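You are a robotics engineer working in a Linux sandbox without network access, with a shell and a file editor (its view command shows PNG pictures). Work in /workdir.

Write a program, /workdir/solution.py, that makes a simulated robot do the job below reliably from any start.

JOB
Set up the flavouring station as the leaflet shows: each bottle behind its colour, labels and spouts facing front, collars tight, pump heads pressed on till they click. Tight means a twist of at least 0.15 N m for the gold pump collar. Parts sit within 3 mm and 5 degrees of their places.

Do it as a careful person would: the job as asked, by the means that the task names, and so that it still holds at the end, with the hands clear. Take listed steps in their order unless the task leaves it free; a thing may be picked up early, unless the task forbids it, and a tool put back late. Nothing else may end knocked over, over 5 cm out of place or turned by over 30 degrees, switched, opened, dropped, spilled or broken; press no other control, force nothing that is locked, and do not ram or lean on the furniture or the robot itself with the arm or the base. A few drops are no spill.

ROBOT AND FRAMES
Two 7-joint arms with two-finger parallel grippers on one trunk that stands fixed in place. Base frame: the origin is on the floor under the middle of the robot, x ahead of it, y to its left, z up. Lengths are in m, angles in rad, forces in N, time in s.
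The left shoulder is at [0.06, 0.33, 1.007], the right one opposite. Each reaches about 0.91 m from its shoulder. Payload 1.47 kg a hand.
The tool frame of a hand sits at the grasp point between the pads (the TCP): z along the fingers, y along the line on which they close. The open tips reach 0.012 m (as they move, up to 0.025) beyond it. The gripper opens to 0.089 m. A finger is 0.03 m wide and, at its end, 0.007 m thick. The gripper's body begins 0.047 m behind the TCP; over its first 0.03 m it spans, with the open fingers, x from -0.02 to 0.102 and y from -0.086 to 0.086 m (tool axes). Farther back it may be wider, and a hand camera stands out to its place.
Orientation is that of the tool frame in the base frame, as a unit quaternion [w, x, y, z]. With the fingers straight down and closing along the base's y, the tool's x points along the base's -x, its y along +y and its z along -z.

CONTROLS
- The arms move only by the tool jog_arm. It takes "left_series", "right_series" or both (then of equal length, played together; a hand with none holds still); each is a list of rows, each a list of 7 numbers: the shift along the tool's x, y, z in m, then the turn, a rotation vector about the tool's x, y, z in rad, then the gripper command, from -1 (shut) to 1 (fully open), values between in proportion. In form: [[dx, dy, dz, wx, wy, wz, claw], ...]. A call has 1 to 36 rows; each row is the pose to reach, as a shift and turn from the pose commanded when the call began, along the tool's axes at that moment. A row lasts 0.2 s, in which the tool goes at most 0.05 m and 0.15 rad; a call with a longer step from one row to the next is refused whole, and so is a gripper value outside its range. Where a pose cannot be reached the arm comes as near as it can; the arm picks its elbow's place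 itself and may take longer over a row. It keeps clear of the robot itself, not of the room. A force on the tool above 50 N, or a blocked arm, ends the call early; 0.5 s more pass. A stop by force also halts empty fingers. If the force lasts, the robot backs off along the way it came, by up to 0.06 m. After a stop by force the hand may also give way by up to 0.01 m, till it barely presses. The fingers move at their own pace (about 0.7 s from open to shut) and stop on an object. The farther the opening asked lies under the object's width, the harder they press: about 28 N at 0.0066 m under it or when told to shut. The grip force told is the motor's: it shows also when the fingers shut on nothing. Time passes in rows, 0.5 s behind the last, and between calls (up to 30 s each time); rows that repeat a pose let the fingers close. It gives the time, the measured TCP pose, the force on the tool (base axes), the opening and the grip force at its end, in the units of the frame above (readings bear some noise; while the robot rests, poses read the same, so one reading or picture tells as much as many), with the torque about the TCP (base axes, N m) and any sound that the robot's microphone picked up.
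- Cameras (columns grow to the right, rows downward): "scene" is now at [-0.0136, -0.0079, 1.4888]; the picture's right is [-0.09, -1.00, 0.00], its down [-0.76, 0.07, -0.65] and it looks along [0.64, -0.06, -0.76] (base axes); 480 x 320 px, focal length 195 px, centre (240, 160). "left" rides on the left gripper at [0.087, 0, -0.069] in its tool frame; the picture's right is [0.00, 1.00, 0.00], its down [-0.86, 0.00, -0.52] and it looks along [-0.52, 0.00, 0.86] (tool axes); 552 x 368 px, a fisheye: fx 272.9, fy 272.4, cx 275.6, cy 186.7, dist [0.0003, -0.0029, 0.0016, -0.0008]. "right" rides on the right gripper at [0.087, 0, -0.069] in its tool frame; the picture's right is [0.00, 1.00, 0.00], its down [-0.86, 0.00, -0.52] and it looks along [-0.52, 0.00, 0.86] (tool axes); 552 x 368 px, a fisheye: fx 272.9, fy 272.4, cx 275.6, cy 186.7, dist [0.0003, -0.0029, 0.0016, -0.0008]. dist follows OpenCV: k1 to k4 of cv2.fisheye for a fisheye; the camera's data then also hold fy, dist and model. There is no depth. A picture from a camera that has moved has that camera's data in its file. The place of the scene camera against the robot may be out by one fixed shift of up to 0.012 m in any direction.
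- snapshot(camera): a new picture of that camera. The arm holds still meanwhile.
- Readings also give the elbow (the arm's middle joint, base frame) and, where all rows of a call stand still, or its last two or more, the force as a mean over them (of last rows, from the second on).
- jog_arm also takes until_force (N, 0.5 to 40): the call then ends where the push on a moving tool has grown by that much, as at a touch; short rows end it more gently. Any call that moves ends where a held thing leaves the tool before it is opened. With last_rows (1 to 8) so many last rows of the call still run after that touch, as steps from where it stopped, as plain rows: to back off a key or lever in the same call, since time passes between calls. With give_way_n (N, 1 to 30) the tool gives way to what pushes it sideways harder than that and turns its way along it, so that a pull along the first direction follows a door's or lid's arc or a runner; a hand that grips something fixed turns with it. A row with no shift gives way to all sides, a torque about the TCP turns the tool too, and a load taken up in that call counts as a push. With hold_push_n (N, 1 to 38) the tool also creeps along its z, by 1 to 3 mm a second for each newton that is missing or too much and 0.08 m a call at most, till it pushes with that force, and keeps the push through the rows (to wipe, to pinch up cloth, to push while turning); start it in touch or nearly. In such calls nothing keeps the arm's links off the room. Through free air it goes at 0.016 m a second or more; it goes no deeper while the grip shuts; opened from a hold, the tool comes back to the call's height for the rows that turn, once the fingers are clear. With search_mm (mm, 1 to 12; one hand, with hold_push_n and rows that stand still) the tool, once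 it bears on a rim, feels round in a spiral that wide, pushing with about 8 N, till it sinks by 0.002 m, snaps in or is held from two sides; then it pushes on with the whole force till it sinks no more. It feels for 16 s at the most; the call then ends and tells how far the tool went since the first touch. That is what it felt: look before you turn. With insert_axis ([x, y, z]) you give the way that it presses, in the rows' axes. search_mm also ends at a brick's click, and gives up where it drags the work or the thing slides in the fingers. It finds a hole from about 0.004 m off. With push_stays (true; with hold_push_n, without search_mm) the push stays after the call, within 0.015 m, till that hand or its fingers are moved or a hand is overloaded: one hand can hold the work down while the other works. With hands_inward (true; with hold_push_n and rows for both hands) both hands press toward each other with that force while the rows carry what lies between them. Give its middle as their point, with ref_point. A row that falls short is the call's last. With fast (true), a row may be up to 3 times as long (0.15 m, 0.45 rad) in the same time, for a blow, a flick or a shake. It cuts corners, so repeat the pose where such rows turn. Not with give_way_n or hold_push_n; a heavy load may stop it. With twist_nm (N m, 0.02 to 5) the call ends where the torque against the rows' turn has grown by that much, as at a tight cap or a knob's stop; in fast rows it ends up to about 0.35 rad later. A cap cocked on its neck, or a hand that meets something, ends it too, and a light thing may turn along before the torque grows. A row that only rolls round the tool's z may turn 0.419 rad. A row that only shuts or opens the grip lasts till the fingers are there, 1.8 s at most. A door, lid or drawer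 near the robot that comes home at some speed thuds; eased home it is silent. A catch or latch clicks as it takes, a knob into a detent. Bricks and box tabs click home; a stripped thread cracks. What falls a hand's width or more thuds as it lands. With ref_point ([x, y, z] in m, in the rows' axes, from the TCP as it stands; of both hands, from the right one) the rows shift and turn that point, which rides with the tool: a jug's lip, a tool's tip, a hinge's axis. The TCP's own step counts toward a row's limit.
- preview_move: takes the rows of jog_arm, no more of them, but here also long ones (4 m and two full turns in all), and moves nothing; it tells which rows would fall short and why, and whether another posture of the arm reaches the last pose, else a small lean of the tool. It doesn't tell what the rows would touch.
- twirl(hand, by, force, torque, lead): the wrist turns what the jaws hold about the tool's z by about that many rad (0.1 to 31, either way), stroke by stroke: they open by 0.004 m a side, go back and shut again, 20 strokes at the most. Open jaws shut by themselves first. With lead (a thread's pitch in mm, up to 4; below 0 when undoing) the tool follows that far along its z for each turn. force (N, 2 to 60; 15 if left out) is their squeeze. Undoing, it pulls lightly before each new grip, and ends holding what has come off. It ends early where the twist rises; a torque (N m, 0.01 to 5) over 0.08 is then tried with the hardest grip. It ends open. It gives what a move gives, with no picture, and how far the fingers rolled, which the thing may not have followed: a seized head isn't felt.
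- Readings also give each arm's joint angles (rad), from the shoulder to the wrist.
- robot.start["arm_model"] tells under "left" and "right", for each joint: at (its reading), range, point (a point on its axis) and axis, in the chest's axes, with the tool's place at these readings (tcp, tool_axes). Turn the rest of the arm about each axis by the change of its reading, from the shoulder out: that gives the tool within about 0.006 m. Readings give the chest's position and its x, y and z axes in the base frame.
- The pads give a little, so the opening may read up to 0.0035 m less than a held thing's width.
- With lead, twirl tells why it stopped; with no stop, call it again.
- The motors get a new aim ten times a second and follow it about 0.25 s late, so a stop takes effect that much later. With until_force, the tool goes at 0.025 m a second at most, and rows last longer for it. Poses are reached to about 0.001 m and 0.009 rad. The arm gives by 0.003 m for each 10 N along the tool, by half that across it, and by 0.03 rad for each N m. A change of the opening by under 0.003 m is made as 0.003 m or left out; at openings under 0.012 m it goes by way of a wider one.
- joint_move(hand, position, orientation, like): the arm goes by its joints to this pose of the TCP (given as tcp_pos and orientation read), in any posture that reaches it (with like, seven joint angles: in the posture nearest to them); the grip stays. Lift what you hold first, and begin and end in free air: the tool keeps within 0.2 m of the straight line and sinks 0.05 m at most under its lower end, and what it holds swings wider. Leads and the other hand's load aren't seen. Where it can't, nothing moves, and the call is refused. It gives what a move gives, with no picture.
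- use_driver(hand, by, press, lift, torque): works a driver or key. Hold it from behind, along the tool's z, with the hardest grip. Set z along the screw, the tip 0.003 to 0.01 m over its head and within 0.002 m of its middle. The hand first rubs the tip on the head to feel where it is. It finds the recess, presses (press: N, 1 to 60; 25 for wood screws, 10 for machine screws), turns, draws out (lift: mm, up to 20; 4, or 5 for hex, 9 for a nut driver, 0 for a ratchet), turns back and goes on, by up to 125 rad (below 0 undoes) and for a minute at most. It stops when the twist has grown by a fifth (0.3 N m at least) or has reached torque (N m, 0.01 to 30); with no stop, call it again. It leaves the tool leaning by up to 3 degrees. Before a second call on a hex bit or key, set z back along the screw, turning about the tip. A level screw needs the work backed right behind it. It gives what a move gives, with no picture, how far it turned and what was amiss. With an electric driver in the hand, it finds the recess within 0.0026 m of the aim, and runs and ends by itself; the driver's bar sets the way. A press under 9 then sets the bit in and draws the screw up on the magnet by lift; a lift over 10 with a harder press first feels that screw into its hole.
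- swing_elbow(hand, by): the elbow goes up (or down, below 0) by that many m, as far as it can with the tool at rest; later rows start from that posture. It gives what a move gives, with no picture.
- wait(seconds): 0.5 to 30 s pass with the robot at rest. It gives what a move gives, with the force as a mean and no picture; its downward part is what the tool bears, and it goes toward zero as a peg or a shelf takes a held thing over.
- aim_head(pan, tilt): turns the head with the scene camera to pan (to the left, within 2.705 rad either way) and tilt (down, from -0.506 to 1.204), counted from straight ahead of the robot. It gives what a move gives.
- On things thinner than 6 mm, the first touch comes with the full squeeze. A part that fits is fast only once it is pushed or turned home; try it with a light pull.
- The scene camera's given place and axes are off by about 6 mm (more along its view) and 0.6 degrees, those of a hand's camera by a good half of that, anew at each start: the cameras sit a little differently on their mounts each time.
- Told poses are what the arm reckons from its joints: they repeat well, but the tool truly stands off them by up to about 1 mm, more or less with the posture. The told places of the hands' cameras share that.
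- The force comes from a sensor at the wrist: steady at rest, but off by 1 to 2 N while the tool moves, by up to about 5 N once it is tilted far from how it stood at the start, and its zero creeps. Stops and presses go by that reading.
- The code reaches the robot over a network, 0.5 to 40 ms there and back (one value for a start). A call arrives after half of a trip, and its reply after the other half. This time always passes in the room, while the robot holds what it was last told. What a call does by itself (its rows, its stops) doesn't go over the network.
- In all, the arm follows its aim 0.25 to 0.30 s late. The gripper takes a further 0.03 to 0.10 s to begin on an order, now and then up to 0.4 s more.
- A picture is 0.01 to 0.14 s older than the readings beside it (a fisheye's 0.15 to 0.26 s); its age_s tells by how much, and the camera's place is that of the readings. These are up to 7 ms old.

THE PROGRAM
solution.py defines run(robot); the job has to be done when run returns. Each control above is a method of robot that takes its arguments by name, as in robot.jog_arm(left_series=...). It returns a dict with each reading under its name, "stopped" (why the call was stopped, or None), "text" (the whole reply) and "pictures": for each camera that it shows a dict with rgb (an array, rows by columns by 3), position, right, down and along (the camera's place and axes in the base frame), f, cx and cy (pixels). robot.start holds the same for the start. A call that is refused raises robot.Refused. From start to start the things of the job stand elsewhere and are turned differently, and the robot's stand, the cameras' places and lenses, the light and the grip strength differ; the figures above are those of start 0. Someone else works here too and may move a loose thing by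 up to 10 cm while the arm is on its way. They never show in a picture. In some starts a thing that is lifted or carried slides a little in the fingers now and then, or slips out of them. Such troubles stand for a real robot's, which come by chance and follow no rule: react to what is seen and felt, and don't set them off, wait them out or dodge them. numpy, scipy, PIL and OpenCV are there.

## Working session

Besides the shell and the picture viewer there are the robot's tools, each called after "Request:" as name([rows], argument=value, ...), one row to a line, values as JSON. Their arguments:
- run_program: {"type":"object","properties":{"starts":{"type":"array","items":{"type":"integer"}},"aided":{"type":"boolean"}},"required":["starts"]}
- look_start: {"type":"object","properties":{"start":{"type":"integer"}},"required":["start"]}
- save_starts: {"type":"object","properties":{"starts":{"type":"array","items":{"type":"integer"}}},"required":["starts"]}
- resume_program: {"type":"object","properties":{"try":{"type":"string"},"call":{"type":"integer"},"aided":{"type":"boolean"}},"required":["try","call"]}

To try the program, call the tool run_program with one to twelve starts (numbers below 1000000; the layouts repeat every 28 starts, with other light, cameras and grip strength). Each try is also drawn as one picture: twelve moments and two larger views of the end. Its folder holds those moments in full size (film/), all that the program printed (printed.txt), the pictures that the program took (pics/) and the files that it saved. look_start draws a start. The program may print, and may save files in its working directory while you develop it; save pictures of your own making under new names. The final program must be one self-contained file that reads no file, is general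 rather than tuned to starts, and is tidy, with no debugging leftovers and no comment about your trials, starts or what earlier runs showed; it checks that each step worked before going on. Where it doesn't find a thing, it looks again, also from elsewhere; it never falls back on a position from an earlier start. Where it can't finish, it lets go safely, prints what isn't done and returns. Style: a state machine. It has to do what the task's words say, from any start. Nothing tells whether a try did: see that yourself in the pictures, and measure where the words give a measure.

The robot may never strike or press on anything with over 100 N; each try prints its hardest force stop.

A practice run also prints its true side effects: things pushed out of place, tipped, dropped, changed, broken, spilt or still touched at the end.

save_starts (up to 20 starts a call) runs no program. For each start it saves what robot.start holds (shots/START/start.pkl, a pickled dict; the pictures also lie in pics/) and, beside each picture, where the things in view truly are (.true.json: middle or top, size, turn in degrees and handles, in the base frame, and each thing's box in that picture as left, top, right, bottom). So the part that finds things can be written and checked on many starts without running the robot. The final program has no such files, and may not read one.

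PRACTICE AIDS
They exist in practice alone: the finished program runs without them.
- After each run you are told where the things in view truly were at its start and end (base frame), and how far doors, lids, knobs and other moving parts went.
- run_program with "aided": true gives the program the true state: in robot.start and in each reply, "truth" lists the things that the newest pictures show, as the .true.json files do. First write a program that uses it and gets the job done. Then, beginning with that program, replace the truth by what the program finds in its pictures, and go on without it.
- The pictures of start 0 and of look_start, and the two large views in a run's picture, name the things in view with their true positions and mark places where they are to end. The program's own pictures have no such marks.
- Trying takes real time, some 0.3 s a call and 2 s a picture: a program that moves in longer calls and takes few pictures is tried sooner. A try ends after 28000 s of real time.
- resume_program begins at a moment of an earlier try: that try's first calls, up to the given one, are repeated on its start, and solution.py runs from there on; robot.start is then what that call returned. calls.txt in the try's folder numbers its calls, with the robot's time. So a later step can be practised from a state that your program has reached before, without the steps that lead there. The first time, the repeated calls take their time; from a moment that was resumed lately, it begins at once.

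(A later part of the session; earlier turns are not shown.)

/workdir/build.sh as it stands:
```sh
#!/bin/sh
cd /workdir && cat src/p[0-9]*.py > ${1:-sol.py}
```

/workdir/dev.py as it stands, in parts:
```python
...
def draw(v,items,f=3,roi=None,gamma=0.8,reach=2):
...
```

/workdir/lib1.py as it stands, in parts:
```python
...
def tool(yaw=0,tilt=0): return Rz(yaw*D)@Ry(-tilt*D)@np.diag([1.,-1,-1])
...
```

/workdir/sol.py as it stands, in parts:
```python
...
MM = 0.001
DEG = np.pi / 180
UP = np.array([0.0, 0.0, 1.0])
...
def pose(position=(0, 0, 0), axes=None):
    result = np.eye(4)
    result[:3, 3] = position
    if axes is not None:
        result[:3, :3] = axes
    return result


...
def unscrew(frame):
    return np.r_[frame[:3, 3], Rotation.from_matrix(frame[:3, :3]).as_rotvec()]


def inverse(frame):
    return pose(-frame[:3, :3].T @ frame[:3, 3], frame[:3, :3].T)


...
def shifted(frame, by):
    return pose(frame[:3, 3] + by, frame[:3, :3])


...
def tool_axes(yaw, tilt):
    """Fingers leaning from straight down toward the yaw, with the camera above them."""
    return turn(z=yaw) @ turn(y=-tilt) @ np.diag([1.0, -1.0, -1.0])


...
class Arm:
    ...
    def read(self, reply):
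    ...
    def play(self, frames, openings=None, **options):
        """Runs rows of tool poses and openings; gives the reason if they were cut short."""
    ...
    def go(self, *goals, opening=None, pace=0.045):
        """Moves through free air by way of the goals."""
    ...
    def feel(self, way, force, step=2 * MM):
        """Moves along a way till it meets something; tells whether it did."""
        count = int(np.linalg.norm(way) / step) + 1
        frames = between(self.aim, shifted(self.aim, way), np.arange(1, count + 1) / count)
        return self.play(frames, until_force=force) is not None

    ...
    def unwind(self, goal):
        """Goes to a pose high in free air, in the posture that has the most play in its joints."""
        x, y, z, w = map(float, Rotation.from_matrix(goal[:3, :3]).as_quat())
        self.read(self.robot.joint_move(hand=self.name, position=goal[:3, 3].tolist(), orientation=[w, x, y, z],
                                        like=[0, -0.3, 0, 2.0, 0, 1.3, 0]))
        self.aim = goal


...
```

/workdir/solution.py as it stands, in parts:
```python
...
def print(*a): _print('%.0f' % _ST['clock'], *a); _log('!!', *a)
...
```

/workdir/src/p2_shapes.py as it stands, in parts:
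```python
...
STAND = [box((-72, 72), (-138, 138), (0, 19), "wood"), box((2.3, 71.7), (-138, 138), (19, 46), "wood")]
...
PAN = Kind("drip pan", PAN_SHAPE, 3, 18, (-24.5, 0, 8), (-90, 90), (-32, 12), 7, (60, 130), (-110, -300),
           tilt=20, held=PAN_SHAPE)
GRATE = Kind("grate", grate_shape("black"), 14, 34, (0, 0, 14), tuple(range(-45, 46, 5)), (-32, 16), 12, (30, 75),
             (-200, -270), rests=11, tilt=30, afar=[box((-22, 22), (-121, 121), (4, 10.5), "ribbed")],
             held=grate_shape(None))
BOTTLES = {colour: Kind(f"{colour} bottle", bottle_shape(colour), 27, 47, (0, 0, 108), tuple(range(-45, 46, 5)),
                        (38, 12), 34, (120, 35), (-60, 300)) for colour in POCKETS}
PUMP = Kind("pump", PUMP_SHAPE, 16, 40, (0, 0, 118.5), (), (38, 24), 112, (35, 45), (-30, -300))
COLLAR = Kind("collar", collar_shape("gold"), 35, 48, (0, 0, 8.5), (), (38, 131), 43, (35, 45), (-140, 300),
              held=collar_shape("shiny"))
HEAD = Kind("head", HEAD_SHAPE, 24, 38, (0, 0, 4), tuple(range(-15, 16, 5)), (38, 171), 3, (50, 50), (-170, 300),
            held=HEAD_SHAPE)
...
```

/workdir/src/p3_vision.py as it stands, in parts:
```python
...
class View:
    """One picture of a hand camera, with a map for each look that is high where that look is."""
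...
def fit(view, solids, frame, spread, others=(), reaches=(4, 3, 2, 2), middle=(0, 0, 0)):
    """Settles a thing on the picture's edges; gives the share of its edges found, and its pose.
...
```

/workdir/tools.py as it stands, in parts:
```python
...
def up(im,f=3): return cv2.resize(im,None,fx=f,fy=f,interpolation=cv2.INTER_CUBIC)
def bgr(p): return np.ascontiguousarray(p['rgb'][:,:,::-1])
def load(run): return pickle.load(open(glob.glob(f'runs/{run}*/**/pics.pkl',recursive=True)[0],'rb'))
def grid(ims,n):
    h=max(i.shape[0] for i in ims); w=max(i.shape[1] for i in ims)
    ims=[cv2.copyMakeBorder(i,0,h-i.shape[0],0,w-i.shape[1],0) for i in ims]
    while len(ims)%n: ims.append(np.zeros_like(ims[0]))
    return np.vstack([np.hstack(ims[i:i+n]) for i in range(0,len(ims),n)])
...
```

```bash
cd /workdir; cat runs/011_start7/log.txt | cut -c1-200 | tail -n +14; cat runs/011_start12/log.txt | cut -c1-200| tail -n +14; cat dev.py tools.py
```

```text
  #12 pic 3
  #13 28.6 jog_ l n=22  [ 400.  480. 1080.] F [-0.2 -0.1 -0.1] Tz 0.00 op 88.9 J [-2.5  1.1  2.4  2.4 -0.7  1.2  0.2]  
  #14 33.0 join l n=0  [ 400.1  480.1 1079.9] F [-0.2  0.1  0.1] Tz -0.01 op 88.9 J [-0.1 -0.7 -0.3  2.4 -0.   1.  -0.4]  
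  #15 37.3 jog_ r n=19  [625.1  16.4 941.8] F [ 0.3 -0.2  0. ] Tz 0.00 op 88.9 J [-1.6 -0.6  2.1  1.9 -0.4  0.2  1.2]  
  #16 pic 4
  #17 39.5 jog_ r n=8  [662.6 -21.8 956.4] F [ 0.2 -0.1  0.1] Tz 0.02 op 88.9 J [-2.6 -0.4  3.1  1.9  0.   0.2  0. ]  
  #18 pic 5
  #19 41.5 jog_ r n=7  [676.  -62.2 949.6] F [0.3 0.3 0.1] Tz 0.04 op 88.9 J [-2.7 -0.4  3.   1.8  1.1  0.5 -1.5]  
  #20 pic 6
  #21 46.5 jog_ r n=13  [ 615.7 -302.   969.9] F [ 0.4 -0.2  0.2] Tz 0.02 op 88.9 J [-2.3  0.   2.3  2.4 -0.5 -0.1  0.5]  
  #22 pic 7
  #23 51.1 jog_ r n=16  [ 400.3 -480.1 1079.9] F [ 0.5 -0.2  0. ] Tz 0.01 op 88.9 J [-2.6  1.   2.4  2.4 -0.6  1.2  0.1]  
  #24 55.4 join r n=0  [ 399.8 -479.9 1079.8] F [ 0.1 -0.4  0. ] Tz 0.02 op 88.9 J [-0.1 -0.7 -0.3  2.4 -0.   1.  -0.4]  
  #25 58.9 jog_ l n=15  [589.  310.  968.9] F [-0.5  0.1  0.4] Tz -0.02 op 88.9 J [-0.1 -0.1  0.1  2.5 -0.  -0.1  0.1]  
  #26 pic 8
  stand [-0.4  0.6 -0.1] dyaw 0.0 tilt 0.0/0 [ 3.   3.6 -1.1  0.2 -0.1  0.2] [-2.3  2.2  1.1  0.4 -0.3 -0. ]
  cpu calibrate 14.5
CHOOSE ('drip pan', None)
  #27 73.9 jog_ l n=15  [ 399.6  479.8 1080.1] F [-0.1  0.  -0.1] Tz -0.02 op 88.9 J [-0.1 -0.7 -0.3  2.4 -0.   1.  -0.4]  
  #28 77.2 jog_ r n=14  [ 575.4 -300.7  982.9] F [0.3 0.1 0.1] Tz -0.01 op 88.9 J [-0.  -0.2  0.1  2.4 -0.   0.3  0. ]  
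  #29 pic 9
LOCATE ('drip pan', None)
  #30 84.3 jog_ r n=20  [ 630.2 -352.4  919.6] F [0.1 0.2 0.3] Tz 0.02 op 88.9 J [ 0.   0.4 -0.2  1.6  0.5  1.2 -2. ]  
  #31 pic 10
  share 0.86
  part drip pan [-0.3  2.6  0.1] dyaw -0.2 tilt 0.0/0 right tilt 20 yaw 90
GRASP ('drip pan', None)
  #32 86.7 jog_ r n=8  [ 629.8 -291.2  804.2] F [-0.1 -0.4  0.3] Tz 0.01 op 18.5 J [ 0.1  0.6 -0.2  1.8  0.6  0.9 -2. ]  
  #33 87.6 jog_ r n=2  [ 631.1 -292.2  804.4] F [ 0.  -0.1  0. ] Tz 0.01 op 18.5 J [ 0.1  0.6 -0.2  1.8  0.6  0.9 -2. ]  
  #34 88.6 jog_ r n=2  [ 629.8 -291.2  804.2] F [ 0.1 -0.1  0.1] Tz 0.02 op 18.5 J [ 0.1  0.6 -0.2  1.8  0.6  0.9 -2. ]  
  #35 90.0 jog_ r n=4 {'until_force': 6} [ 630.  -291.4  790.2] F [-0.2  0.   0.2] Tz 0.00 op 18.5 J [ 0.1  0.6 -0.1  1.8  0.6  0.9 -2. ]  
  #36 91.1 jog_ r n=2  [ 630.1 -291.4  790.3] F [-0.2  0.   0.2] Tz -0.03 op 2.9 J [ 0.1  0.6 -0.1  1.8  0.6  0.9 -2. ]  
  #37 92.5 jog_ r n=4  [ 629.4 -291.3  810. ] F [ 0.2 -0.1 -0.8] Tz 0.02 op 2.9 J [ 0.1  0.6 -0.2  1.8  0.6  0.9 -2. ]  
BRING ('drip pan', None)
  #38 96.3 jog_ r n=16  [606.4  11.8 830.7] F [ 0.2 -0.2 -0.5] Tz 0.02 op 2.9 J [ 0.5  0.6 -0.   1.6  0.5  0.8 -1.4]  
  #39 pic 11
  share 0.90
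  stand [ 0.8 -0.1  1.7] dyaw -0.2 tilt 0.0/0
  hold [ 0.5  3.1 -0.1] dyaw 0.3 tilt 0.5/0
  hold before [ 0.5  3.1 -0.1] dyaw 0.3 tilt 0.5/0
  share 0.96
  hold [0.3 0.6 1.8] dyaw 0.4 tilt 0.7/0
INSERT ('drip pan', None)
  #40 98.8 jog_ r n=9  [683.   13.8 810.3] F [ 0.1 -0.1 -0.5] Tz 0.02 op 2.9 J [ 0.5  0.9 -0.1  1.2  0.5  1.  -1.4]  
  #41 99.8 jog_ r n=2  [684.6  14.2 809.1] F [ 0.1 -0.1 -0.7] Tz 0.02 op 2.9 J [ 0.5  0.9 -0.1  1.2  0.5  1.  -1.4]  
  #42 100.8 jog_ r n=2  [684.4  13.2 809. ] F [ 0.1 -0.3 -0.4] Tz 0.02 op 2.9 J [ 0.5  0.9 -0.1  1.2  0.5  0.9 -1.4]  
  #43 103.3 jog_ r n=11 {'until_force': 4} [685.4  13.8 799.3] F [-0.1 -0.2 -0.8] Tz 0.01 op 2.9 J [ 0.5  1.  -0.1  1.2  0.5  0.9 -1.4] stopped in row 10 (right hand): the force on the tool changed by
  height 1.3
RELEASE ('drip pan', None)
  #44 104.5 jog_ r n=2  [685.4  13.7 800.4] F [ 0.  -0.2  0.1] Tz 0.01 op 17.9 J [ 0.5  0.9 -0.1  1.2  0.5  0.9 -1.4]  
  #45 107.4 jog_ r n=12  [684.8 -47.1 930.4] F [-0.2  0.   0.3] Tz 0.01 op 17.9 J [ 0.4  0.7 -0.1  1.2  0.4  1.2 -1.4]  
  #46 pic 12
  placed drip pan [-1.2 -0.   1.6] dyaw 0.8 tilt 0.0/0
CHOOSE ('grate', None)
  #47 112.1 jog_ r n=20  [ 485.7 -273.9  984.7] F [ 0.1 -0.3  0.2] Tz 0.02 op 88.9 J [ 0.1 -0.5  0.   2.7 -0.   0.3  0.1]  
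  #48 pic 13
  cpu choose 7.6
LOCATE ('grate', None)
  #49 123.3 jog_ r n=10  [ 497.5 -222.7  868.6] F [ 0.2 -0.2 -0.1] Tz 0.02 op 34.1 J [-1.3 -0.4  1.7  2.9 -0.1 -0.6  0.6]  
  #50 pic 14
  share 0.85
  share 0.77
  share 0.82
  share 0.85
  share 0.85
  share 0.83
  part grate [-1.  -0.1  0.3] dyaw -179.7 tilt 16.5/17 right tilt 35 yaw 5
GRASP ('grate', None)
  #51 125.7 jog_ r n=6  [ 527.  -223.4  814.1] F [-0.1 -0.4  0.1] Tz 0.04 op 34.1 J [-1.8 -0.7  2.1  2.7 -0.1 -0.8  0.8]  
  #52 126.6 jog_ r n=2  [ 526.8 -223.2  813.1] F [ 0.1 -0.2 -0.1] Tz 0.02 op 34.1 J [-1.8 -0.7  2.1  2.7 -0.1 -0.8  0.8]  
  #53 127.6 jog_ r n=2  [ 526.1 -224.2  813.7] F [-0.1 -0.4  0.1] Tz 0.03 op 34.1 J [-1.8 -0.7  2.1  2.7 -0.1 -0.8  0.8]  
  #54 129.2 jog_ r n=5 {'until_force': 6} [ 527.1 -224.2  795.2] F [0.  0.1 0. ] Tz -0.02 op 34.1 J [-1.8 -0.8  2.2  2.7 -0.1 -0.9  0.8]  
  #55 130.5 jog_ r n=2  [ 527.1 -224.3  795.2] F [ 0.  -0.4  0.2] Tz 0.03 op 14.0 J [-1.8 -0.8  2.2  2.7 -0.1 -0.9  0.8]  
  #56 131.9 jog_ r n=4  [ 527.  -223.9  815.6] F [-0.1 -0.5 -1.1] Tz 0.05 op 14.0 J [-1.8 -0.7  2.1  2.7 -0.1 -0.8  0.8]  
BRING ('grate', None)
  #57 135.5 jog_ r n=15  [631.3   4.5 848.1] F [ 0.  -0.4 -0.8] Tz 0.03 op 14.0 J [-2.  -0.6  2.6  1.9 -0.1  0.2  0.7]  
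  #58 pic 15
  share 0.95
  stand [-0.5  0.   0.2] dyaw 0.3 tilt 0.0/0
  hold [-1.3 -0.2 -0.7] dyaw 179.7 tilt 0.2/0
  hold before [-1.3 -0.2 -0.7] dyaw 179.7 tilt 0.2/0
  share 0.86
  hold [-1.6 -0.4  1.1] dyaw 179.5 tilt 0.7/0
INSERT ('grate', None)
  #59 138.1 jog_ r n=9  [706.9   5.5 824.1] F [ 0.1 -0.5 -0.6] Tz 0.04 op 14.0 J [-2.3 -0.8  2.7  1.6 -0.1  0.2  0.6]  
  #60 139.1 jog_ r n=2  [708.3   5.5 823.5] F [ 0.1 -0.3 -1.1] Tz 0.01 op 14.0 J [-2.3 -0.8  2.7  1.6 -0.1  0.2  0.6]  
  #61 141.0 jog_ r n=14 {'until_force': 4} [708.3   5.6 817.9] F [-0.2  0.2  0.6] Tz -0.01 op 14.0 J [-2.3 -0.8  2.7  1.6 -0.1  0.2  0.6] stopped in row 7 (right hand): the force on the tool changed b
!! insert: the grate catches 10.5 mm above its place
  #11 23.0 jog_ l n=7  [671.7 175.5 950. ] F [-0.2 -0.2 -0.4] Tz 0.04 op 88.9 J [-1.   0.9  1.4  2.  -0.7  0.4 -0.5]  
  #12 pic 3
  #13 28.1 jog_ l n=19  [ 399.8  480.2 1080.1] F [-0.1 -0.3 -0.2] Tz 0.03 op 88.9 J [-2.6  1.   2.4  2.4 -0.7  1.2  0.1]  
  #14 32.5 join l n=0  [ 400.3  480.1 1080.4] F [-0.2 -0.2 -0.1] Tz 0.03 op 88.9 J [-0.1 -0.7 -0.3  2.4 -0.   1.  -0.4]  
  #15 37.3 jog_ r n=21  [621.  114.5 942. ] F [1.3 0.8 1.6] Tz -0.11 op 88.9 J [-1.7 -0.8  2.2  1.6 -0.3  0.4  1.2]  
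  #16 pic 4
  #17 39.5 jog_ r n=8  [657.7  77.7 956. ] F [0.5 0.9 0.8] Tz -0.06 op 88.9 J [-2.3 -0.5  2.9  1.7 -0.1  0.3  0.3]  
  #18 pic 5
  #19 41.6 jog_ r n=7  [671.5  37.5 949.1] F [-0.3  1.4  0.6] Tz -0.11 op 88.9 J [-2.6 -0.5  3.1  1.7  1.   0.4 -1.3]  
  #20 pic 6
  #21 45.9 jog_ r n=12  [ 621.7 -204.3  963.4] F [1.  1.  1.2] Tz -0.09 op 88.9 J [-1.6 -0.2  2.   2.3  0.9 -0.  -0.5]  
  #22 pic 7
  #23 51.0 jog_ r n=18  [ 399.7 -480.  1079.3] F [0.8 0.8 0.6] Tz -0.05 op 88.9 J [-1.  -0.7  0.3  2.4  0.5  1.1 -0.9]  
  #24 54.2 jog_ l n=13  [584.7 399.6 970.5] F [-0.2 -0.1 -0.2] Tz 0.05 op 88.9 J [ 0.4 -0.1 -0.4  2.5  0.4 -0.1 -0.4]  
  #25 pic 8
  stand [-0.1 -0.3 -0.2] dyaw -0.0 tilt 0.0/0 [ 0.2  1.9  1.4  0.5 -0.  -0.1] [ 0.6  3.5 -6.3  0.  -0.2  0.2]
  cpu calibrate 14.7
CHOOSE ('drip pan', None)
  #26 69.0 jog_ l n=13  [ 399.7  479.7 1080.1] F [ 0.  -0.1 -0.1] Tz 0.02 op 88.9 J [-0.1 -0.7 -0.3  2.5 -0.   1.  -0.4]  
  #27 73.0 jog_ r n=17  [ 579.2 -200.3  975.6] F [0.9 0.9 0.9] Tz -0.07 op 88.9 J [-1.1 -0.4  1.4  2.3  0.8  0.4 -0.4]  
  #28 pic 9
LOCATE ('drip pan', None)
  #29 79.7 jog_ r n=19  [ 624.1 -310.   919.8] F [-1.   1.2 -0.4] Tz -0.09 op 88.9 J [-0.9  0.6  0.9  1.7  0.2  1.1 -1.8]  
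  #30 pic 10
  share 0.96
  part drip pan [ 0.1 -0.5 -0.6] dyaw 0.0 tilt 0.0/0 right tilt 35 yaw 90
GRASP ('drip pan', None)
  #31 82.1 jog_ r n=8  [ 623.6 -250.8  804.3] F [-1.   1.1 -0.5] Tz -0.09 op 18.0 J [-0.7  0.8  0.8  1.8  0.1  0.8 -1.8]  
  #32 83.4 jog_ r n=4 {'until_force': 6} [ 623.4 -250.6  790.3] F [-1.   1.1 -0.4] Tz -0.09 op 18.0 J [-0.7  0.8  0.8  1.8  0.1  0.8 -1.8]  
  #33 84.6 jog_ r n=2  [ 623.4 -251.8  790.2] F [-0.9  1.1 -0.5] Tz -0.07 op 2.9 J [-0.7  0.8  0.8  1.8  0.1  0.8 -1.8]  
  #34 86.0 jog_ r n=4  [ 623.3 -251.7  809.5] F [-1.   0.9 -1.2] Tz -0.09 op 2.9 J [-0.7  0.7  0.8  1.8  0.1  0.8 -1.8]  
BRING ('drip pan', None)
  #35 90.2 jog_ r n=18  [608.2 102.7 830.3] F [-0.9  1.1 -1.2] Tz -0.08 op 2.9 J [ 0.   0.9  0.7  1.5  0.1  0.6 -1.2]  
  #36 pic 11
  share 0.92
  stand [ 1.7 -2.1  0.2] dyaw -0.0 tilt 0.0/0
  hold [ 0.9 -0.5 -0.6] dyaw 0.0 tilt 0.1/0
  hold before [ 0.9 -0.5 -0.6] dyaw 0.0 tilt 0.1/0
  share 1.00
  hold [ 0.9 -1.   0.4] dyaw 0.0 tilt 0.2/0
INSERT ('drip pan', None)
  #37 92.7 jog_ r n=9  [684.8 101.  808.5] F [-1.   0.8 -0.9] Tz -0.09 op 2.9 J [ 0.2  1.1  0.6  1.1  0.   0.8 -1.2]  
  #38 93.7 jog_ r n=2  [685.9 101.1 809.4] F [-1.   1.  -1.1] Tz -0.09 op 2.9 J [ 0.1  1.1  0.6  1.   0.   0.8 -1.2]  
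  #39 94.7 jog_ r n=2  [684.6 101.1 809. ] F [-0.9  1.  -0.9] Tz -0.08 op 2.9 J [ 0.1  1.1  0.6  1.1  0.   0.8 -1.2]  
  #40 96.6 jog_ r n=11 {'until_force': 4} [685.  101.4 804. ] F [-0.9  0.9  0.2] Tz -0.07 op 2.9 J [ 0.1  1.2  0.6  1.1  0.   0.8 -1.2] stopped in row 7 (right hand): the force on the tool changed by 
!! insert: the drip pan catches 6.1 mm above its place
from tools import *
import sol as S
from sol import *
np.set_printoptions(precision=2,suppress=True,linewidth=200)
def campose(p): return pose(p['position'],Rotation.from_matrix(np.array([p[k] for k in('right','down','along')]).T).as_matrix())
def told(P,h):
    L=[inverse(pose(p['tcp'],p['R']))@campose(p) for p in P if p['cam']==h]
    return L[0]@screw(np.mean([unscrew(inverse(L[0])@l) for l in L],0))
def view(p,T,M=None): return View(p,T,T if M is None else M,p['opening'])
def tpose(t):
    return pose([*t['centre'][:2],t['foot_top_z'][0]],turn(z=(t['yaw']+90)*DEG))
def find_t(P,name):
    out={}
    for p in P:
        for t in p['truth'] or []:
            if name in t['name']: out[tuple(t['centre'])]=t
    return list(out.values())
def draw(v,items,f=3,roi=None,gamma=0.8,reach=2):
    im=up(np.ascontiguousarray(v.rgb[:,:,::-1]),f); im=(255*(im/255.)**gamma).astype(np.uint8)
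    allp=[]
    for solids,frame,others in items:
        o=Outline(v,solids,frame,others); off,c=o.measure(v,reach); allp.append(o.pixels)
        for q,n,d,cc in zip(o.pixels,o.normals,off,c):
            a=((q+.5)*f-.5); col=(0,255,0) if cc>.5 and abs(d)<.5 else (0,255,255) if cc>.5 and abs(d)<1 else (0,0,255)
            cv2.circle(im,tuple((a*16).astype(int)),16,col,-1,cv2.LINE_AA,4)
    if roi=='auto':
        q=np.vstack(allp)
        if len(q):
            a=np.maximum(q.min(0)-15,0).astype(int); b=(q.max(0)+15).astype(int); im=im[a[1]*f:b[1]*f,a[0]*f:b[0]*f]
    elif roi: im=im[roi[1]*f:roi[3]*f,roi[0]*f:roi[2]*f]
    return im
from scipy.spatial import cKDTree
def bundle(sights,makers,dims,dsig,groups,reaches=(5,4,3,2,2,2)):
    """sights: (view,makerkey,arg,[group keys],place(*xs),others(*xs)); makers[key](dims,arg)->solids; groups: key->sigma array"""
    dims=dict(dims); names=list(dsig); idx={}; n=len(names)
    for k,s in groups.items(): idx[k]=np.arange(n,n+len(s)); n+=len(s)
    sig=np.r_[[dsig[k] for k in names],np.concatenate([np.array(s,float) for s in groups.values()])]
    x=np.zeros(n); d0=dict(dims)
    for reach in reaches:
        cur={**d0,**{k:d0[k]+x[i]*sig[i] for i,k in enumerate(names)}}
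        cache={}; rows=[]
        for v,mk,arg,gs,place,others in sights:
            if (mk,arg) not in cache:
                base=makers[mk](cur,arg); pert=[]
                P0=np.vstack([s.points for s in base]); T0=0
                for k in names:
                    sh=makers[mk]({**cur,k:cur[k]+0.1},arg); D=[]
                    for a,b in zip(base,sh):
                        dd=np.zeros_like(a.points)
                        if True:
                            _,j=cKDTree(np.c_[b.points,0.01*np.abs(b.marks[1])]).query(np.c_[a.points,0.01*np.abs(a.marks[1])])
                            dd=b.points[j]-a.points; dd-=(dd*b.marks[1][j]).sum(1)[:,None]*b.marks[1][j]; dd[np.linalg.norm(dd,axis=1)>0.0003]=0
                        D.append(dd/0.1)
                    pert.append(np.vstack(D))
                cache[mk,arg]=base,cKDTree(P0),pert
            base,tree,pert=cache[mk,arg]
            xs=lambda x:[x[idx[g]]*sig[idx[g]] for g in gs]
            F=place(*xs(x)); o=Outline(v,base,F,others(*xs(x)))
            if len(o.points)<5: continue
            off,c=o.measure(v,reach); j=tree.query(o.points)[1]
            f=lambda F,P:((v.pixels(carry(F,P))-o.pixels)*o.normals).sum(1)
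            cols=[];J=[]
            for i,k in enumerate(names): cols.append(i); J.append(f(F,o.points+pert[i][j]*0.01)/0.01*sig[i])
            for g in gs:
                for i in idx[g]:
                    y=x.copy(); y[i]+=0.01; cols.append(i); J.append(f(place(*xs(y)),o.points)/0.01)
            rows.append((np.array(cols),np.array(J).T,-off,c*min(1,40/len(c))/.09,mk))
        x0=x.copy()
        for scale in (reach,reach/2,reach/4,reach/4):
            H=np.eye(n); g=np.zeros(n); st={}
            for cols,J,r,w,mk in rows:
                e=r+J@(x-x0)[cols]; ww=w/(1+(e/scale)**2)**2
                H[np.ix_(cols,cols)]+=J.T@(ww[:,None]*J); g[cols]+=J.T@(ww*(J@x0[cols]-r)); st.setdefault(mk,[]).append(np.abs(e[w>0]))
            x=np.linalg.solve(H,g)
    sd=np.sqrt(np.diag(np.linalg.inv(H)))*sig
    print({k:'%.2f±%.2f'%(d0[k]+x[i]*sig[i],sd[i]) for i,k in enumerate(names)})
    print({k:(round(np.median(np.concatenate(e)),2),round((np.concatenate(e)<1).mean(),2)) for k,e in st.items()})
    return {**d0,**{k:d0[k]+x[i]*sig[i] for i,k in enumerate(names)}},{k:x[i]*sig[i] for k,i in idx.items()}
import json,glob,pickle,numpy as np,cv2
def truth(s):
    out={}
    for c in ('scene','left','right'):
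        for t in json.load(open(f'shots/{s}/pics/000_{c}.true.json'))['things']:
            out[(t['name'],tuple(t['centre']))]=t
    return list(out.values())
def up(im,f=3): return cv2.resize(im,None,fx=f,fy=f,interpolation=cv2.INTER_CUBIC)
def bgr(p): return np.ascontiguousarray(p['rgb'][:,:,::-1])
def load(run): return pickle.load(open(glob.glob(f'runs/{run}*/**/pics.pkl',recursive=True)[0],'rb'))
def grid(ims,n):
    h=max(i.shape[0] for i in ims); w=max(i.shape[1] for i in ims)
    ims=[cv2.copyMakeBorder(i,0,h-i.shape[0],0,w-i.shape[1],0) for i in ims]
    while len(ims)%n: ims.append(np.zeros_like(ims[0]))
    return np.vstack([np.hstack(ims[i:i+n]) for i in range(0,len(ims),n)])
def proj(p,X):
    Rc=np.array([p['right'],p['down'],p['along']]); c=(np.asarray(X,float)-p['position'])@Rc.T
    if p.get('model')=='fisheye':
        r=np.hypot(c[...,0],c[...,1])+1e-12; t=np.arctan2(r,c[...,2]); k=p['dist']; t2=t*t
        td=t*(1+t2*(k[0]+t2*(k[1]+t2*(k[2]+t2*k[3]))))
        return np.stack([p['cx']+p['f']*td*c[...,0]/r,p['cy']+p['fy']*td*c[...,1]/r],-1)
    return np.stack([p['cx']+p['f']*c[...,0]/c[...,2],p['cy']+p['f']*c[...,1]/c[...,2]],-1)
def ortho(p,O,U,V,ur,vr,s=4,gamma=1,tick=10):
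    "plane O+u*U+v*V; ur, vr in mm; u right, v up"
    u=np.arange(ur[0],ur[1],1/s); v=np.arange(vr[1],vr[0],-1/s)
    X=np.array(O)+1e-3*(u[None,:,None]*np.array(U)+v[:,None,None]*np.array(V))
    q=proj(p,X).astype(np.float32); im=cv2.remap(bgr(p),q[...,0],q[...,1],cv2.INTER_CUBIC)
    if gamma!=1: im=(255*(im/255.)**gamma).astype(np.uint8)
    for a in range(int(np.ceil(ur[0]/tick))*tick,ur[1],tick):
        x=int(round((a-ur[0])*s)); cv2.line(im,(x,0),(x,8),(0,255,255)); 
        if a%(2*tick)==0: cv2.putText(im,str(a),(x-8,20),0,0.4,(0,255,255))
        for b in range(int(np.ceil(vr[0]/tick))*tick,vr[1],tick):
            y=int(round((vr[1]-b)*s)); cv2.circle(im,(x,y),1,(0,255,255),-1)
    for b in range(int(np.ceil(vr[0]/tick))*tick,vr[1],tick):
        y=int(round((vr[1]-b)*s)); cv2.putText(im,str(b),(2,y+4),0,0.4,(0,255,255))
    return im
```

```bash
cd /workdir; ./build.sh; cat > exp2.py <<'E'

def run(robot):
    np.set_printoptions(precision=2, suppress=True, linewidth=200)
    a = Arm(robot, 'right')
    a.go(shifted(a.aim, 0.0*UP)); a.unwind(a.home)
    def show(tag, r=None):
        m = unscrew(inverse(a.aim) @ a.tool); R = a.aim[:3, :3]
        print(tag, 'err', R @ m[:3] * 1e3, R @ m[3:] / DEG, 'J', (a.joints * 1e3).round(1), 'F', a.force)
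    def wait(t):
        a.read(robot.wait(seconds=t))
    for goal in (pose((0.68, 0.0, 0.9), tool_axes(90*DEG, 25*DEG)), pose((0.68, -0.1, 0.95), tool_axes(20*DEG, 35*DEG))):
        a.go(goal); show('arr')
        for i in range(2): wait(0.5); show('wait')
        for i in range(3): a.play([a.aim] * 2); show('hold')
        for i in range(8): a.play([shifted(a.aim, (0.3*MM, 0, 0))] * 2); show('+x.3')
        for i in range(6): a.play([shifted(a.aim, (0, -0.3*MM, 0))] * 2); show('-y.3')
        for i in range(2):
            a.play([shifted(a.aim, (0, 0, -5*MM))] * 2); show('-z5')
            a.play([shifted(a.aim, (0, 0, 5*MM))] * 2); show('+z5')
        for i in range(2):
            a.play([shifted(a.aim, (5*MM, 0, 0))] * 2); show('+x5')
            a.play([shifted(a.aim, (-5*MM, 0, 0))] * 2); show('-x5')
        for i in range(3):
            a.feel(-4*MM*UP, 3, MM); show('feel')
    r = robot.jog_arm(right_series=[[0]*6+[1]]*2); print(r['text']); print(r.keys())
    r = robot.preview_move(right_series=[[0,0,0.3,0,0,0,1]]); print(r)
E
cat sol.py exp2.py > solution.py; cat runs/011_start0/calls.txt | head -5 | cut -c1-300
```

```text
1 1.4 s jog_arm
2 4.8 s joint_move
3 6.0 s jog_arm
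4 9.0 s joint_move
5 13.0 s jog_arm
```

Request:
run_program(starts=[0], aided=true)

```text
start 0: the program ran to its end; ended at 76 s after 66 calls; force stops 0; side effects: none; picture: runs/012_start0/film.png
truly, at the start (base frame, m): oak syrup stand middle [0.64, -0.095, 0.773], turned -90.0 degrees; square caramel bottle middle [0.617, 0.324, 0.816], turned -90.0 degrees; square mint bottle middle [0.617, 0.248, 0.816], turned -90.0 degrees; square cherry bottle middle [0.617, 0.172, 0.816], turned -90.0 degrees; square blueberry bottle middle [0.617, 0.096, 0.816], turned -90.0 degrees; dip tube pump middle [0.625, -0.295, 0.829], turned -90.0 degrees; dip tube pump middle [0.625, -0.365, 0.829], turned -90.0 degrees; dip tube pump middle [0.625, -0.435, 0.829], turned -90.0 degrees; dip tube pump middle [0.625, -0.505, 0.829], turned -90.0 degrees; black drip pan middle [0.555, -0.4, 0.762], turned -90.0 degrees; steel drip grate middle [0.477, -0.4, 0.773], turned -90.0 degrees; gold pump collar middle [0.545, 0.324, 0.764], turned -90.0 degrees; gold pump collar middle [0.545, 0.248, 0.764], turned -90.0 degrees; gold pump collar middle [0.545, 0.172, 0.764], turned -90.0 degrees; gold pump collar middle [0.545, 0.096, 0.764], turned -90.0 degrees; black pump head middle [0.478, 0.324, 0.765], turned -90.0 degrees
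truly, at the end (base frame, m): oak syrup stand middle [0.64, -0.095, 0.773], turned -90.0 degrees; square caramel bottle middle [0.617, 0.324, 0.816], turned -90.0 degrees; square mint bottle middle [0.617, 0.248, 0.816], turned -90.0 degrees; square cherry bottle middle [0.617, 0.172, 0.816], turned -90.0 degrees; square blueberry bottle middle [0.617, 0.096, 0.816], turned -90.0 degrees; dip tube pump middle [0.625, -0.295, 0.829], turned -90.0 degrees; dip tube pump middle [0.625, -0.365, 0.829], turned -90.0 degrees; dip tube pump middle [0.625, -0.435, 0.829], turned -90.0 degrees; dip tube pump middle [0.625, -0.505, 0.829], turned -90.0 degrees; black drip pan middle [0.555, -0.4, 0.762], turned -90.0 degrees; steel drip grate middle [0.477, -0.4, 0.773], turned -90.0 degrees; gold pump collar middle [0.545, 0.324, 0.764], turned -90.0 degrees; gold pump collar middle [0.545, 0.248, 0.764], turned -90.0 degrees; gold pump collar middle [0.545, 0.172, 0.764], turned -90.0 degrees; gold pump collar middle [0.545, 0.096, 0.764], turned -90.0 degrees; black pump head middle [0.478, 0.324, 0.765], turned -90.0 degrees
pictures'])
{'stopped': None, 'text': 'every row is in reach', 'every row is in reach': '', 'truth': [{'name': 'oak syrup stand', 'centre': [0.64, -0.095, 0.773], 'size': [0.276, 0.144, 0.046], 'yaw': -90.0, 'tilt': 0, 'foot_top_z': [0.75, 0.796]}, {'name': 'square caramel bottle', 'centre': [0.617, 0.324, 0.816], 'size': [0.048, 0.048, 0.124], 'yaw': -90.0, 'tilt': 0, 'foot_top_z': [0.754, 0.878]}, {'name': 'square mint bottle', 'centre': [0.617, 0.248, 0.816], 'size': [0.048, 0.048, 0.124], 'yaw': -90.0, 'tilt': 0, 'foot_top_z': [0.754, 0.878]}, {'name': 'square cherry bottle', 'centre': [0.617, 0.172, 0.816], 'size': [0.048, 0.048, 0.124], 'yaw': -90.0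, 'tilt': 0, 'foot_top_z': [0.754, 0.878]}, {'name': 'square blueberry bottle', 'centre': [0.617, 0.096, 0.816], 'size': [0.048, 0.048, 0.124], 'yaw': -90.0, 'tilt': 0, 'foot_top_z': [0.754, 0.878]}, {'name': 'dip tube pump', 'centre': [0.625, -0.295, 0.829], 'size': [0.026, 0.026, 0.15], 'yaw': -90.0, 'tilt': 0, 'foot_top_z': [0.754, 0.904]}, {'name': 'dip tube pump', 'centre': [0.625, -0.365, 0.829], 'size': [0.026, 0.026, 0.15], 'yaw': -90.0, 'tilt': 0, 'foot_top_z': [0.754, 0.904]}, {'name': 'dip tube pump', 'centre': [0.625, -0.435, 0.829], 'size': [0.026, 0.026, 0.15], 'yaw': -90.0, 'tilt': 0, 'foot_top_z': [0.754, 0.904]}, {'name': 'dip tube pump', 'centre': [0.625, -0.505, 0.829], 'size': [0.026, 0.026, 0.15], 'yaw': -90.0, 'tilt': 0, 'foot_top_z': [0.754, 0.904]}, {'name': 'black drip pan', 'centre': [0.555, -0.4, 0.762], 'size': [0.25, 0.052, 0.016], 'yaw': -90.0, 'tilt': 0, 'foot_top_z': [0.754, 0.77]}, {'name': 'steel drip grate', 'centre': [0.477, -0.4, 0.773], 'size': [0.242, 0.044, 0.025], 'yaw': -90.0, 'tilt': 0, 'foot_top_z': [0.761, 0.786]}, {'name': 'gold pump collar', 'centre': [0.545, 0.324, 0.764], 'size': [0.036, 0.036, 0.021], 'yaw': -90.0, 'tilt': 0, 'foot_top_z': [0.754, 0.775]}, {'name': 'gold pump collar', 'centre': [0.545, 0.248, 0.764], 'size': [0.036, 0.036, 0.021], 'yaw': -90.0, 'tilt': 0, 'foot_top_z': [0.754, 0.775]}, {'name': 'gold pump collar', 'centre': [0.545, 0.172, 0.764], 'size': [0.036, 0.036, 0.021], 'yaw': -90.0, 'tilt': 0, 'foot_top_z': [0.754, 0.775]}, {'name': 'gold pump collar', 'centre': [0.545, 0.096, 0.764], 'size': [0.036, 0.036, 0.021], 'yaw': -90.0, 'tilt': 0, 'foot_top_z': [0.754, 0.775]}, {'name': 'black pump head', 'centre': [0.478, 0.324, 0.765], 'size': [0.024, 0.067, 0.022], 'yaw': -90.0, 'tilt': 0, 'foot_top_z':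 [0.754, 0.776]}], 'pictures': {}}
```

```bash
cd /workdir; cut -c1-170 runs/012_start0/printed.txt | head -75
```

```text
arr err [-0.  -0.2 -0.3] [-0.17  0.02 -0.08] J [  433.   766.   -93.  1210.   539.  1066. -1440.] F [-0.4 -0.1  0.2]
wait err [-0.  -0.3 -0.1] [-0.17  0.02 -0.08] J [  433.   764.   -93.  1210.   539.  1065. -1438.] F [-0.1 -0.3  0.3]
wait err [-0.  -0.3 -0.2] [-0.17  0.02 -0.08] J [  433.   764.   -93.  1210.   539.  1065. -1438.] F [0.  0.  0.6]
hold err [-0.  -0.3 -0.2] [-0.17  0.02 -0.08] J [  433.   764.   -93.  1210.   539.  1065. -1438.] F [-0.3  0.   0.6]
hold err [-0.  -0.3 -0.2] [-0.17  0.02 -0.08] J [  433.   764.   -93.  1210.   539.  1065. -1438.] F [-0.5  0.2  0.4]
hold err [-0.  -0.3 -0.2] [-0.17  0.02 -0.08] J [  433.   764.   -93.  1210.   539.  1065. -1438.] F [-0.4  0.2  0.3]
+x.3 err [-0.3 -0.3 -0.2] [-0.17  0.02 -0.08] J [  433.   764.   -93.  1210.   539.  1065. -1438.] F [-0.3  0.1  0.3]
+x.3 err [-0.6 -0.3 -0.2] [-0.17  0.02 -0.08] J [  433.   764.   -93.  1210.   539.  1065. -1438.] F [-0.1  0.2  0.4]
+x.3 err [ 0.2 -0.5 -0.1] [-0.17  0.02 -0.08] J [  433.   770.   -93.  1203.   539.  1068. -1438.] F [-0.4  0.   0.6]
+x.3 err [-0.1 -0.5  0. ] [-0.17  0.02 -0.08] J [  433.   770.   -93.  1203.   539.  1068. -1438.] F [-0.2  0.2  0.3]
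+x.3 err [-0.4 -0.5 -0.1] [-0.17  0.02 -0.08] J [  433.   770.   -93.  1203.   539.  1068. -1438.] F [-0.4  0.3  0.5]
+x.3 err [ 0.  -0.3  0.1] [-0.17  0.02 -0.08] J [  431.   773.   -93.  1196.   538.  1072. -1436.] F [-0.2 -0.1  0.3]
+x.3 err [-0.3 -0.2  0.2] [-0.17  0.02 -0.08] J [  431.   773.   -93.  1196.   538.  1072. -1436.] F [-0.3 -0.1  0.3]
+x.3 err [-0.6 -0.2  0.2] [-0.17  0.02 -0.08] J [  431.   773.   -93.  1196.   538.  1072. -1436.] F [-0.3  0.1  0.5]
-y.3 err [-0.6  0.1  0.2] [-0.17  0.02 -0.08] J [  431.   773.   -93.  1196.   538.  1072. -1436.] F [-0.1  0.1  0.3]
-y.3 err [-0.6  0.3  0.2] [-0.17  0.02 -0.08] J [  431.   773.   -93.  1196.   538.  1072. -1436.] F [-0.1 -0.2  0.3]
-y.3 err [ 0.4 -0.6  0.1] [-0.17  0.02 -0.08] J [  429.   775.   -93.  1192.   538.  1073. -1438.] F [-0.2  0.2  0.3]
-y.3 err [ 0.4 -0.2  0.2] [-0.17  0.02 -0.08] J [  429.   775.   -93.  1192.   538.  1073. -1438.] F [-0.3 -0.3  0.1]
-y.3 err [0.4 0.1 0.2] [-0.17  0.02 -0.08] J [  429.   775.   -93.  1192.   538.  1073. -1438.] F [-0.3 -0.1 -0.2]
-y.3 err [0.4 0.4 0.2] [-0.17  0.02 -0.08] J [  429.   775.   -93.  1192.   538.  1073. -1438.] F [-0.5  0.   0.3]
-z5 err [ 0.2  0.3 -0.2] [-0.17  0.02 -0.08] J [  428.   780.   -89.  1199.   539.  1063. -1443.] F [-0.5 -0.2  0.3]
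+z5 err [0.3 0.2 0. ] [-0.17  0.02 -0.08] J [  428.   775.   -89.  1194.   538.  1073. -1438.] F [-0.4 -0.2  0.4]
-z5 err [ 0.1  0.2 -0.4] [-0.17  0.02 -0.08] J [  428.   778.   -87.  1203.   539.  1061. -1443.] F [-0.3  0.   0.5]
+z5 err [ 0.3 -0.2 -0.3] [-0.17  0.02 -0.08] J [  426.   773.   -87.  1196.   536.  1072. -1438.] F [-0.4  0.   0.4]
+x5 err [-0.3 -0.2 -0.3] [-0.17  0.02 -0.08] J [  421.   794.   -87.  1162.   532.  1086. -1435.] F [-0.4 -0.3  0.4]
-x5 err [ 0.6 -0.1 -0.3] [-0.17  0.02 -0.08] J [  424.   775.   -86.  1196.   534.  1072. -1438.] F [-0.3  0.1  0. ]
+x5 err [-0.3 -0.2 -0.5] [-0.17  0.02 -0.08] J [  419.   792.   -86.  1162.   532.  1084. -1435.] F [-0.4 -0.2  0.3]
-x5 err [-0.5  0.   0. ] [-0.09 -0.06 -0.1 ] J [  424.   771.   -84.  1201.   534.  1068. -1438.] F [-0.4 -0.2  0.6]
feel err [ 0.   0.1 -0.1] [-0.17  0.02 -0.08] J [  424.   775.   -82.  1203.   534.  1061. -1442.] F [-0.2 -0.2  0.4]
feel err [-0.2 -0.3  0.2] [-0.17  0.02 -0.08] J [  424.   778.   -82.  1208.   536.  1054. -1445.] F [-0.3 -0.3  0.3]
feel err [-0.3 -0.3 -0.4] [-0.17  0.02 -0.08] J [  422.   782.   -79.  1215.   538.  1045. -1449.] F [-0.1 -0.1  0.1]
arr err [ 0.  -0.4  0.1] [0.04 0.01 0.18] J [ 860.  380. -524. 1913.  485.  311. -342.] F [-0.3 -0.1 -0.5]
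wait err [ 0.  -0.4  0.1] [0.04 0.01 0.18] J [ 860.  380. -522. 1913.  485.  311. -342.] F [-0.2  0.  -0.6]
wait err [ 0.  -0.4  0.1] [0.04 0.01 0.18] J [ 860.  380. -522. 1913.  485.  311. -342.] F [-0.7  0.3 -0.3]
hold err [ 0.  -0.4  0.1] [0.04 0.01 0.18] J [ 860.  380. -522. 1913.  485.  311. -342.] F [-0.1  0.1 -0.2]
hold err [ 0.  -0.4  0.1] [0.04 0.01 0.18] J [ 860.  380. -522. 1913.  485.  311. -342.] F [-0.7  0.2 -0.1]
hold err [ 0.  -0.4  0.1] [0.04 0.01 0.18] J [ 860.  380. -522. 1913.  485.  311. -342.] F [-0.4  0.1 -0.3]
+x.3 err [-0.3 -0.4  0.1] [0.04 0.01 0.18] J [ 860.  380. -522. 1913.  485.  311. -342.] F [-0.6  0.1 -0.3]
+x.3 err [-0.6 -0.4  0.1] [0.04 0.01 0.18] J [ 860.  380. -522. 1913.  485.  311. -342.] F [-0.5  0.  -0.4]
+x.3 err [ 0.4 -0.5 -0.1] [0.04 0.01 0.18] J [ 857.  384. -520. 1908.  487.  312. -344.] F [-0.4  0.  -0.1]
+x.3 err [ 0.1 -0.6 -0.1] [0.04 0.01 0.18] J [ 857.  384. -522. 1908.  487.  312. -344.] F [-0.6  0.3 -0.5]
+x.3 err [-0.2 -0.6 -0.1] [0.04 0.01 0.18] J [ 857.  384. -522. 1908.  487.  312. -344.] F [-0.5 -0.1 -0.5]
+x.3 err [ 0.2 -0.3 -0.1] [0.04 0.01 0.18] J [ 853.  386. -520. 1904.  487.  314. -346.] F [-0.2  0.1 -0.4]
+x.3 err [-0.1 -0.4 -0.1] [0.04 0.01 0.18] J [ 853.  386. -520. 1904.  487.  314. -346.] F [-0.3  0.2 -0.4]
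+x.3 err [-0.4 -0.3 -0.1] [0.04 0.01 0.18] J [ 853.  386. -520. 1904.  487.  314. -346.] F [-0.5  0.1 -0.2]
-y.3 err [-0.4 -0.1 -0.1] [0.04 0.01 0.18] J [ 853.  386. -520. 1904.  487.  314. -346.] F [-0.4 -0.2 -0.1]
-y.3 err [-0.4  0.2 -0.1] [0.04 0.01 0.18] J [ 853.  386. -520. 1904.  487.  314. -346.] F [-0.4  0.  -0.4]
-y.3 err [-0.4  0.5 -0.1] [0.04 0.01 0.18] J [ 853.  386. -520. 1904.  487.  314. -346.] F [-0.5  0.  -0.4]
-y.3 err [-0.4 -0.2  0.1] [0.04 0.01 0.18] J [ 852.  384. -518. 1906.  489.  314. -349.] F [-0.8  0.  -0.2]
-y.3 err [-0.3  0.2  0.1] [0.04 0.01 0.18] J [ 852.  384. -518. 1906.  489.  314. -349.] F [-0.7 -0.1 -0.5]
-y.3 err [-0.3  0.5  0.1] [0.04 0.01 0.18] J [ 852.  384. -518. 1906.  489.  314. -349.] F [-0.3 -0.1 -0.4]
-z5 err [-0.3 -0.8 -0.2] [0.04 0.01 0.18] J [ 841.  391. -506. 1911.  501.  302. -361.] F [-0.6  0.  -0.7]
+z5 err [-0.5 -0.7 -0.2] [0.04 0.01 0.18] J [ 850.  384. -517. 1908.  489.  312. -349.] F [-0.3  0.1 -0.3]
-z5 err [-0.5 -0.6 -0.4] [0.04 0.01 0.18] J [ 840.  391. -504. 1911.  499.  302. -360.] F [-0.6  0.1 -0.6]
+z5 err [-0.5 -0.5 -0.1] [0.04 0.01 0.18] J [ 848.  382. -515. 1908.  487.  312. -349.] F [-0.5 -0.2 -0.3]
+x5 err [-0.1 -0.  -0.2] [0.04 0.01 0.18] J [ 834.  400. -508. 1883.  492.  321. -353.] F [-0.2  0.  -0.5]
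-x5 err [ 0.1 -0.7 -0.6] [0.04 0.01 0.18] J [ 843.  386. -511. 1906.  487.  311. -351.] F [-0.5  0.2 -0.4]
+x5 err [-0.3 -0.2 -0.9] [0.04 0.01 0.18] J [ 833.  398. -504. 1887.  492.  319. -353.] F [-0.4 -0.3 -0.3]
-x5 err [ 0.2 -0.8 -0.9] [0.04 0.01 0.18] J [ 841.  384. -510. 1908.  485.  311. -349.] F [-0.4  0.1 -0.4]
feel err [ 0.2 -0.8  0. ] [0.04 0.01 0.18] J [ 836.  389. -503. 1908.  492.  304. -354.] F [-0.2 -0.2 -0.3]
feel err [ 0.  -0.1 -0.5] [0.04 0.01 0.18] J [ 831.  396. -492. 1911.  501.  293. -361.] F [-0.3  0.3 -0.3]
feel err [-0.3 -0.7 -0.7] [0.04 0.01 0.18] J [ 822.  401. -482. 1916.  510.  283. -370.] F [-0.3  0.2 -0.4]
clock: 75.8
left_tcp_pos: [0.4214, 0.1917, 1.0617]
left_orientation: [0.0, 0.0, 1.0, 0.0]
left_wrist_force: [0.3, 0.0, 0.3]
left_mean force: [0.22, -0.03, 0.13]
left_ft_torque: [-0.01, 0.05, 0.01]
left_opening: 0.0888
left_grasp_force: 0.1
left_joint angles: [0.672, -0.325, -0.258, 2.086, -0.084, 1.37, -2.698]
left_elbow: [0.0329, 0.369, 1.301]
right_tcp_pos: [0.6821, -0.1026, 0.9375]
right_orientation: [-0.053, 0.939, 0.167, 0.296]
right_wrist_force: [-0.1, 0.1, -0.6]
```

```bash
cd /workdir; cat >> dev.py <<'E'
def loadrun(name):
    P=pickle.load(open(f'runs/{name}/pics.pkl','rb'))
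    for p in P: p['rgb']=cv2.imdecode(p['rgb'],1)
    return P
def pview(p): return View(p,p['told'],p['mount'],round(p['opening'],4))
KINDS={k.name:k for k in [PAN,GRATE,PUMP,COLLAR,HEAD,*BOTTLES.values()]}
def show(name,idx,out='v/a.png',n=2,f=1.5):
    P=loadrun(name); cv2.imwrite(out,grid([up(bgr(P[i]),f) for i in idx],n))
E
cat > t8.py <<'E'
from dev import *
ims=[]
for r in ('011_start12','011_start7'):
    P=loadrun(r); p=P[11]; v=pview(p); C=inverse(v.camera)
    held=v.tool@p['in_hand']
    sh,F=fit(v,STAND,p['stand'],(2,2,.5,.02,.02,1),[(PAN.solids,held)])
    sh2,H=fit(v,PAN.solids,held,(0.2, 2, 1, 2, 0.2, 0.2),reaches=(6,4,3,2),middle=np.multiply(PAN.pinch,MM))
    ims.append(draw(v,[(STAND,C@F,[(PAN.solids,C@H)]),(PAN.solids,C@H,[])],f=3,roi=(120,60,440,330)))
    print(p['position'],p['right'])
cv2.imwrite('v/a.png',grid(ims,2))
E
python3 t8.py
```

```text
[0.61 0.13 0.94] [ 1. -0. -0.]
[0.61 0.07 0.93] [1.   0.01 0.01]
```

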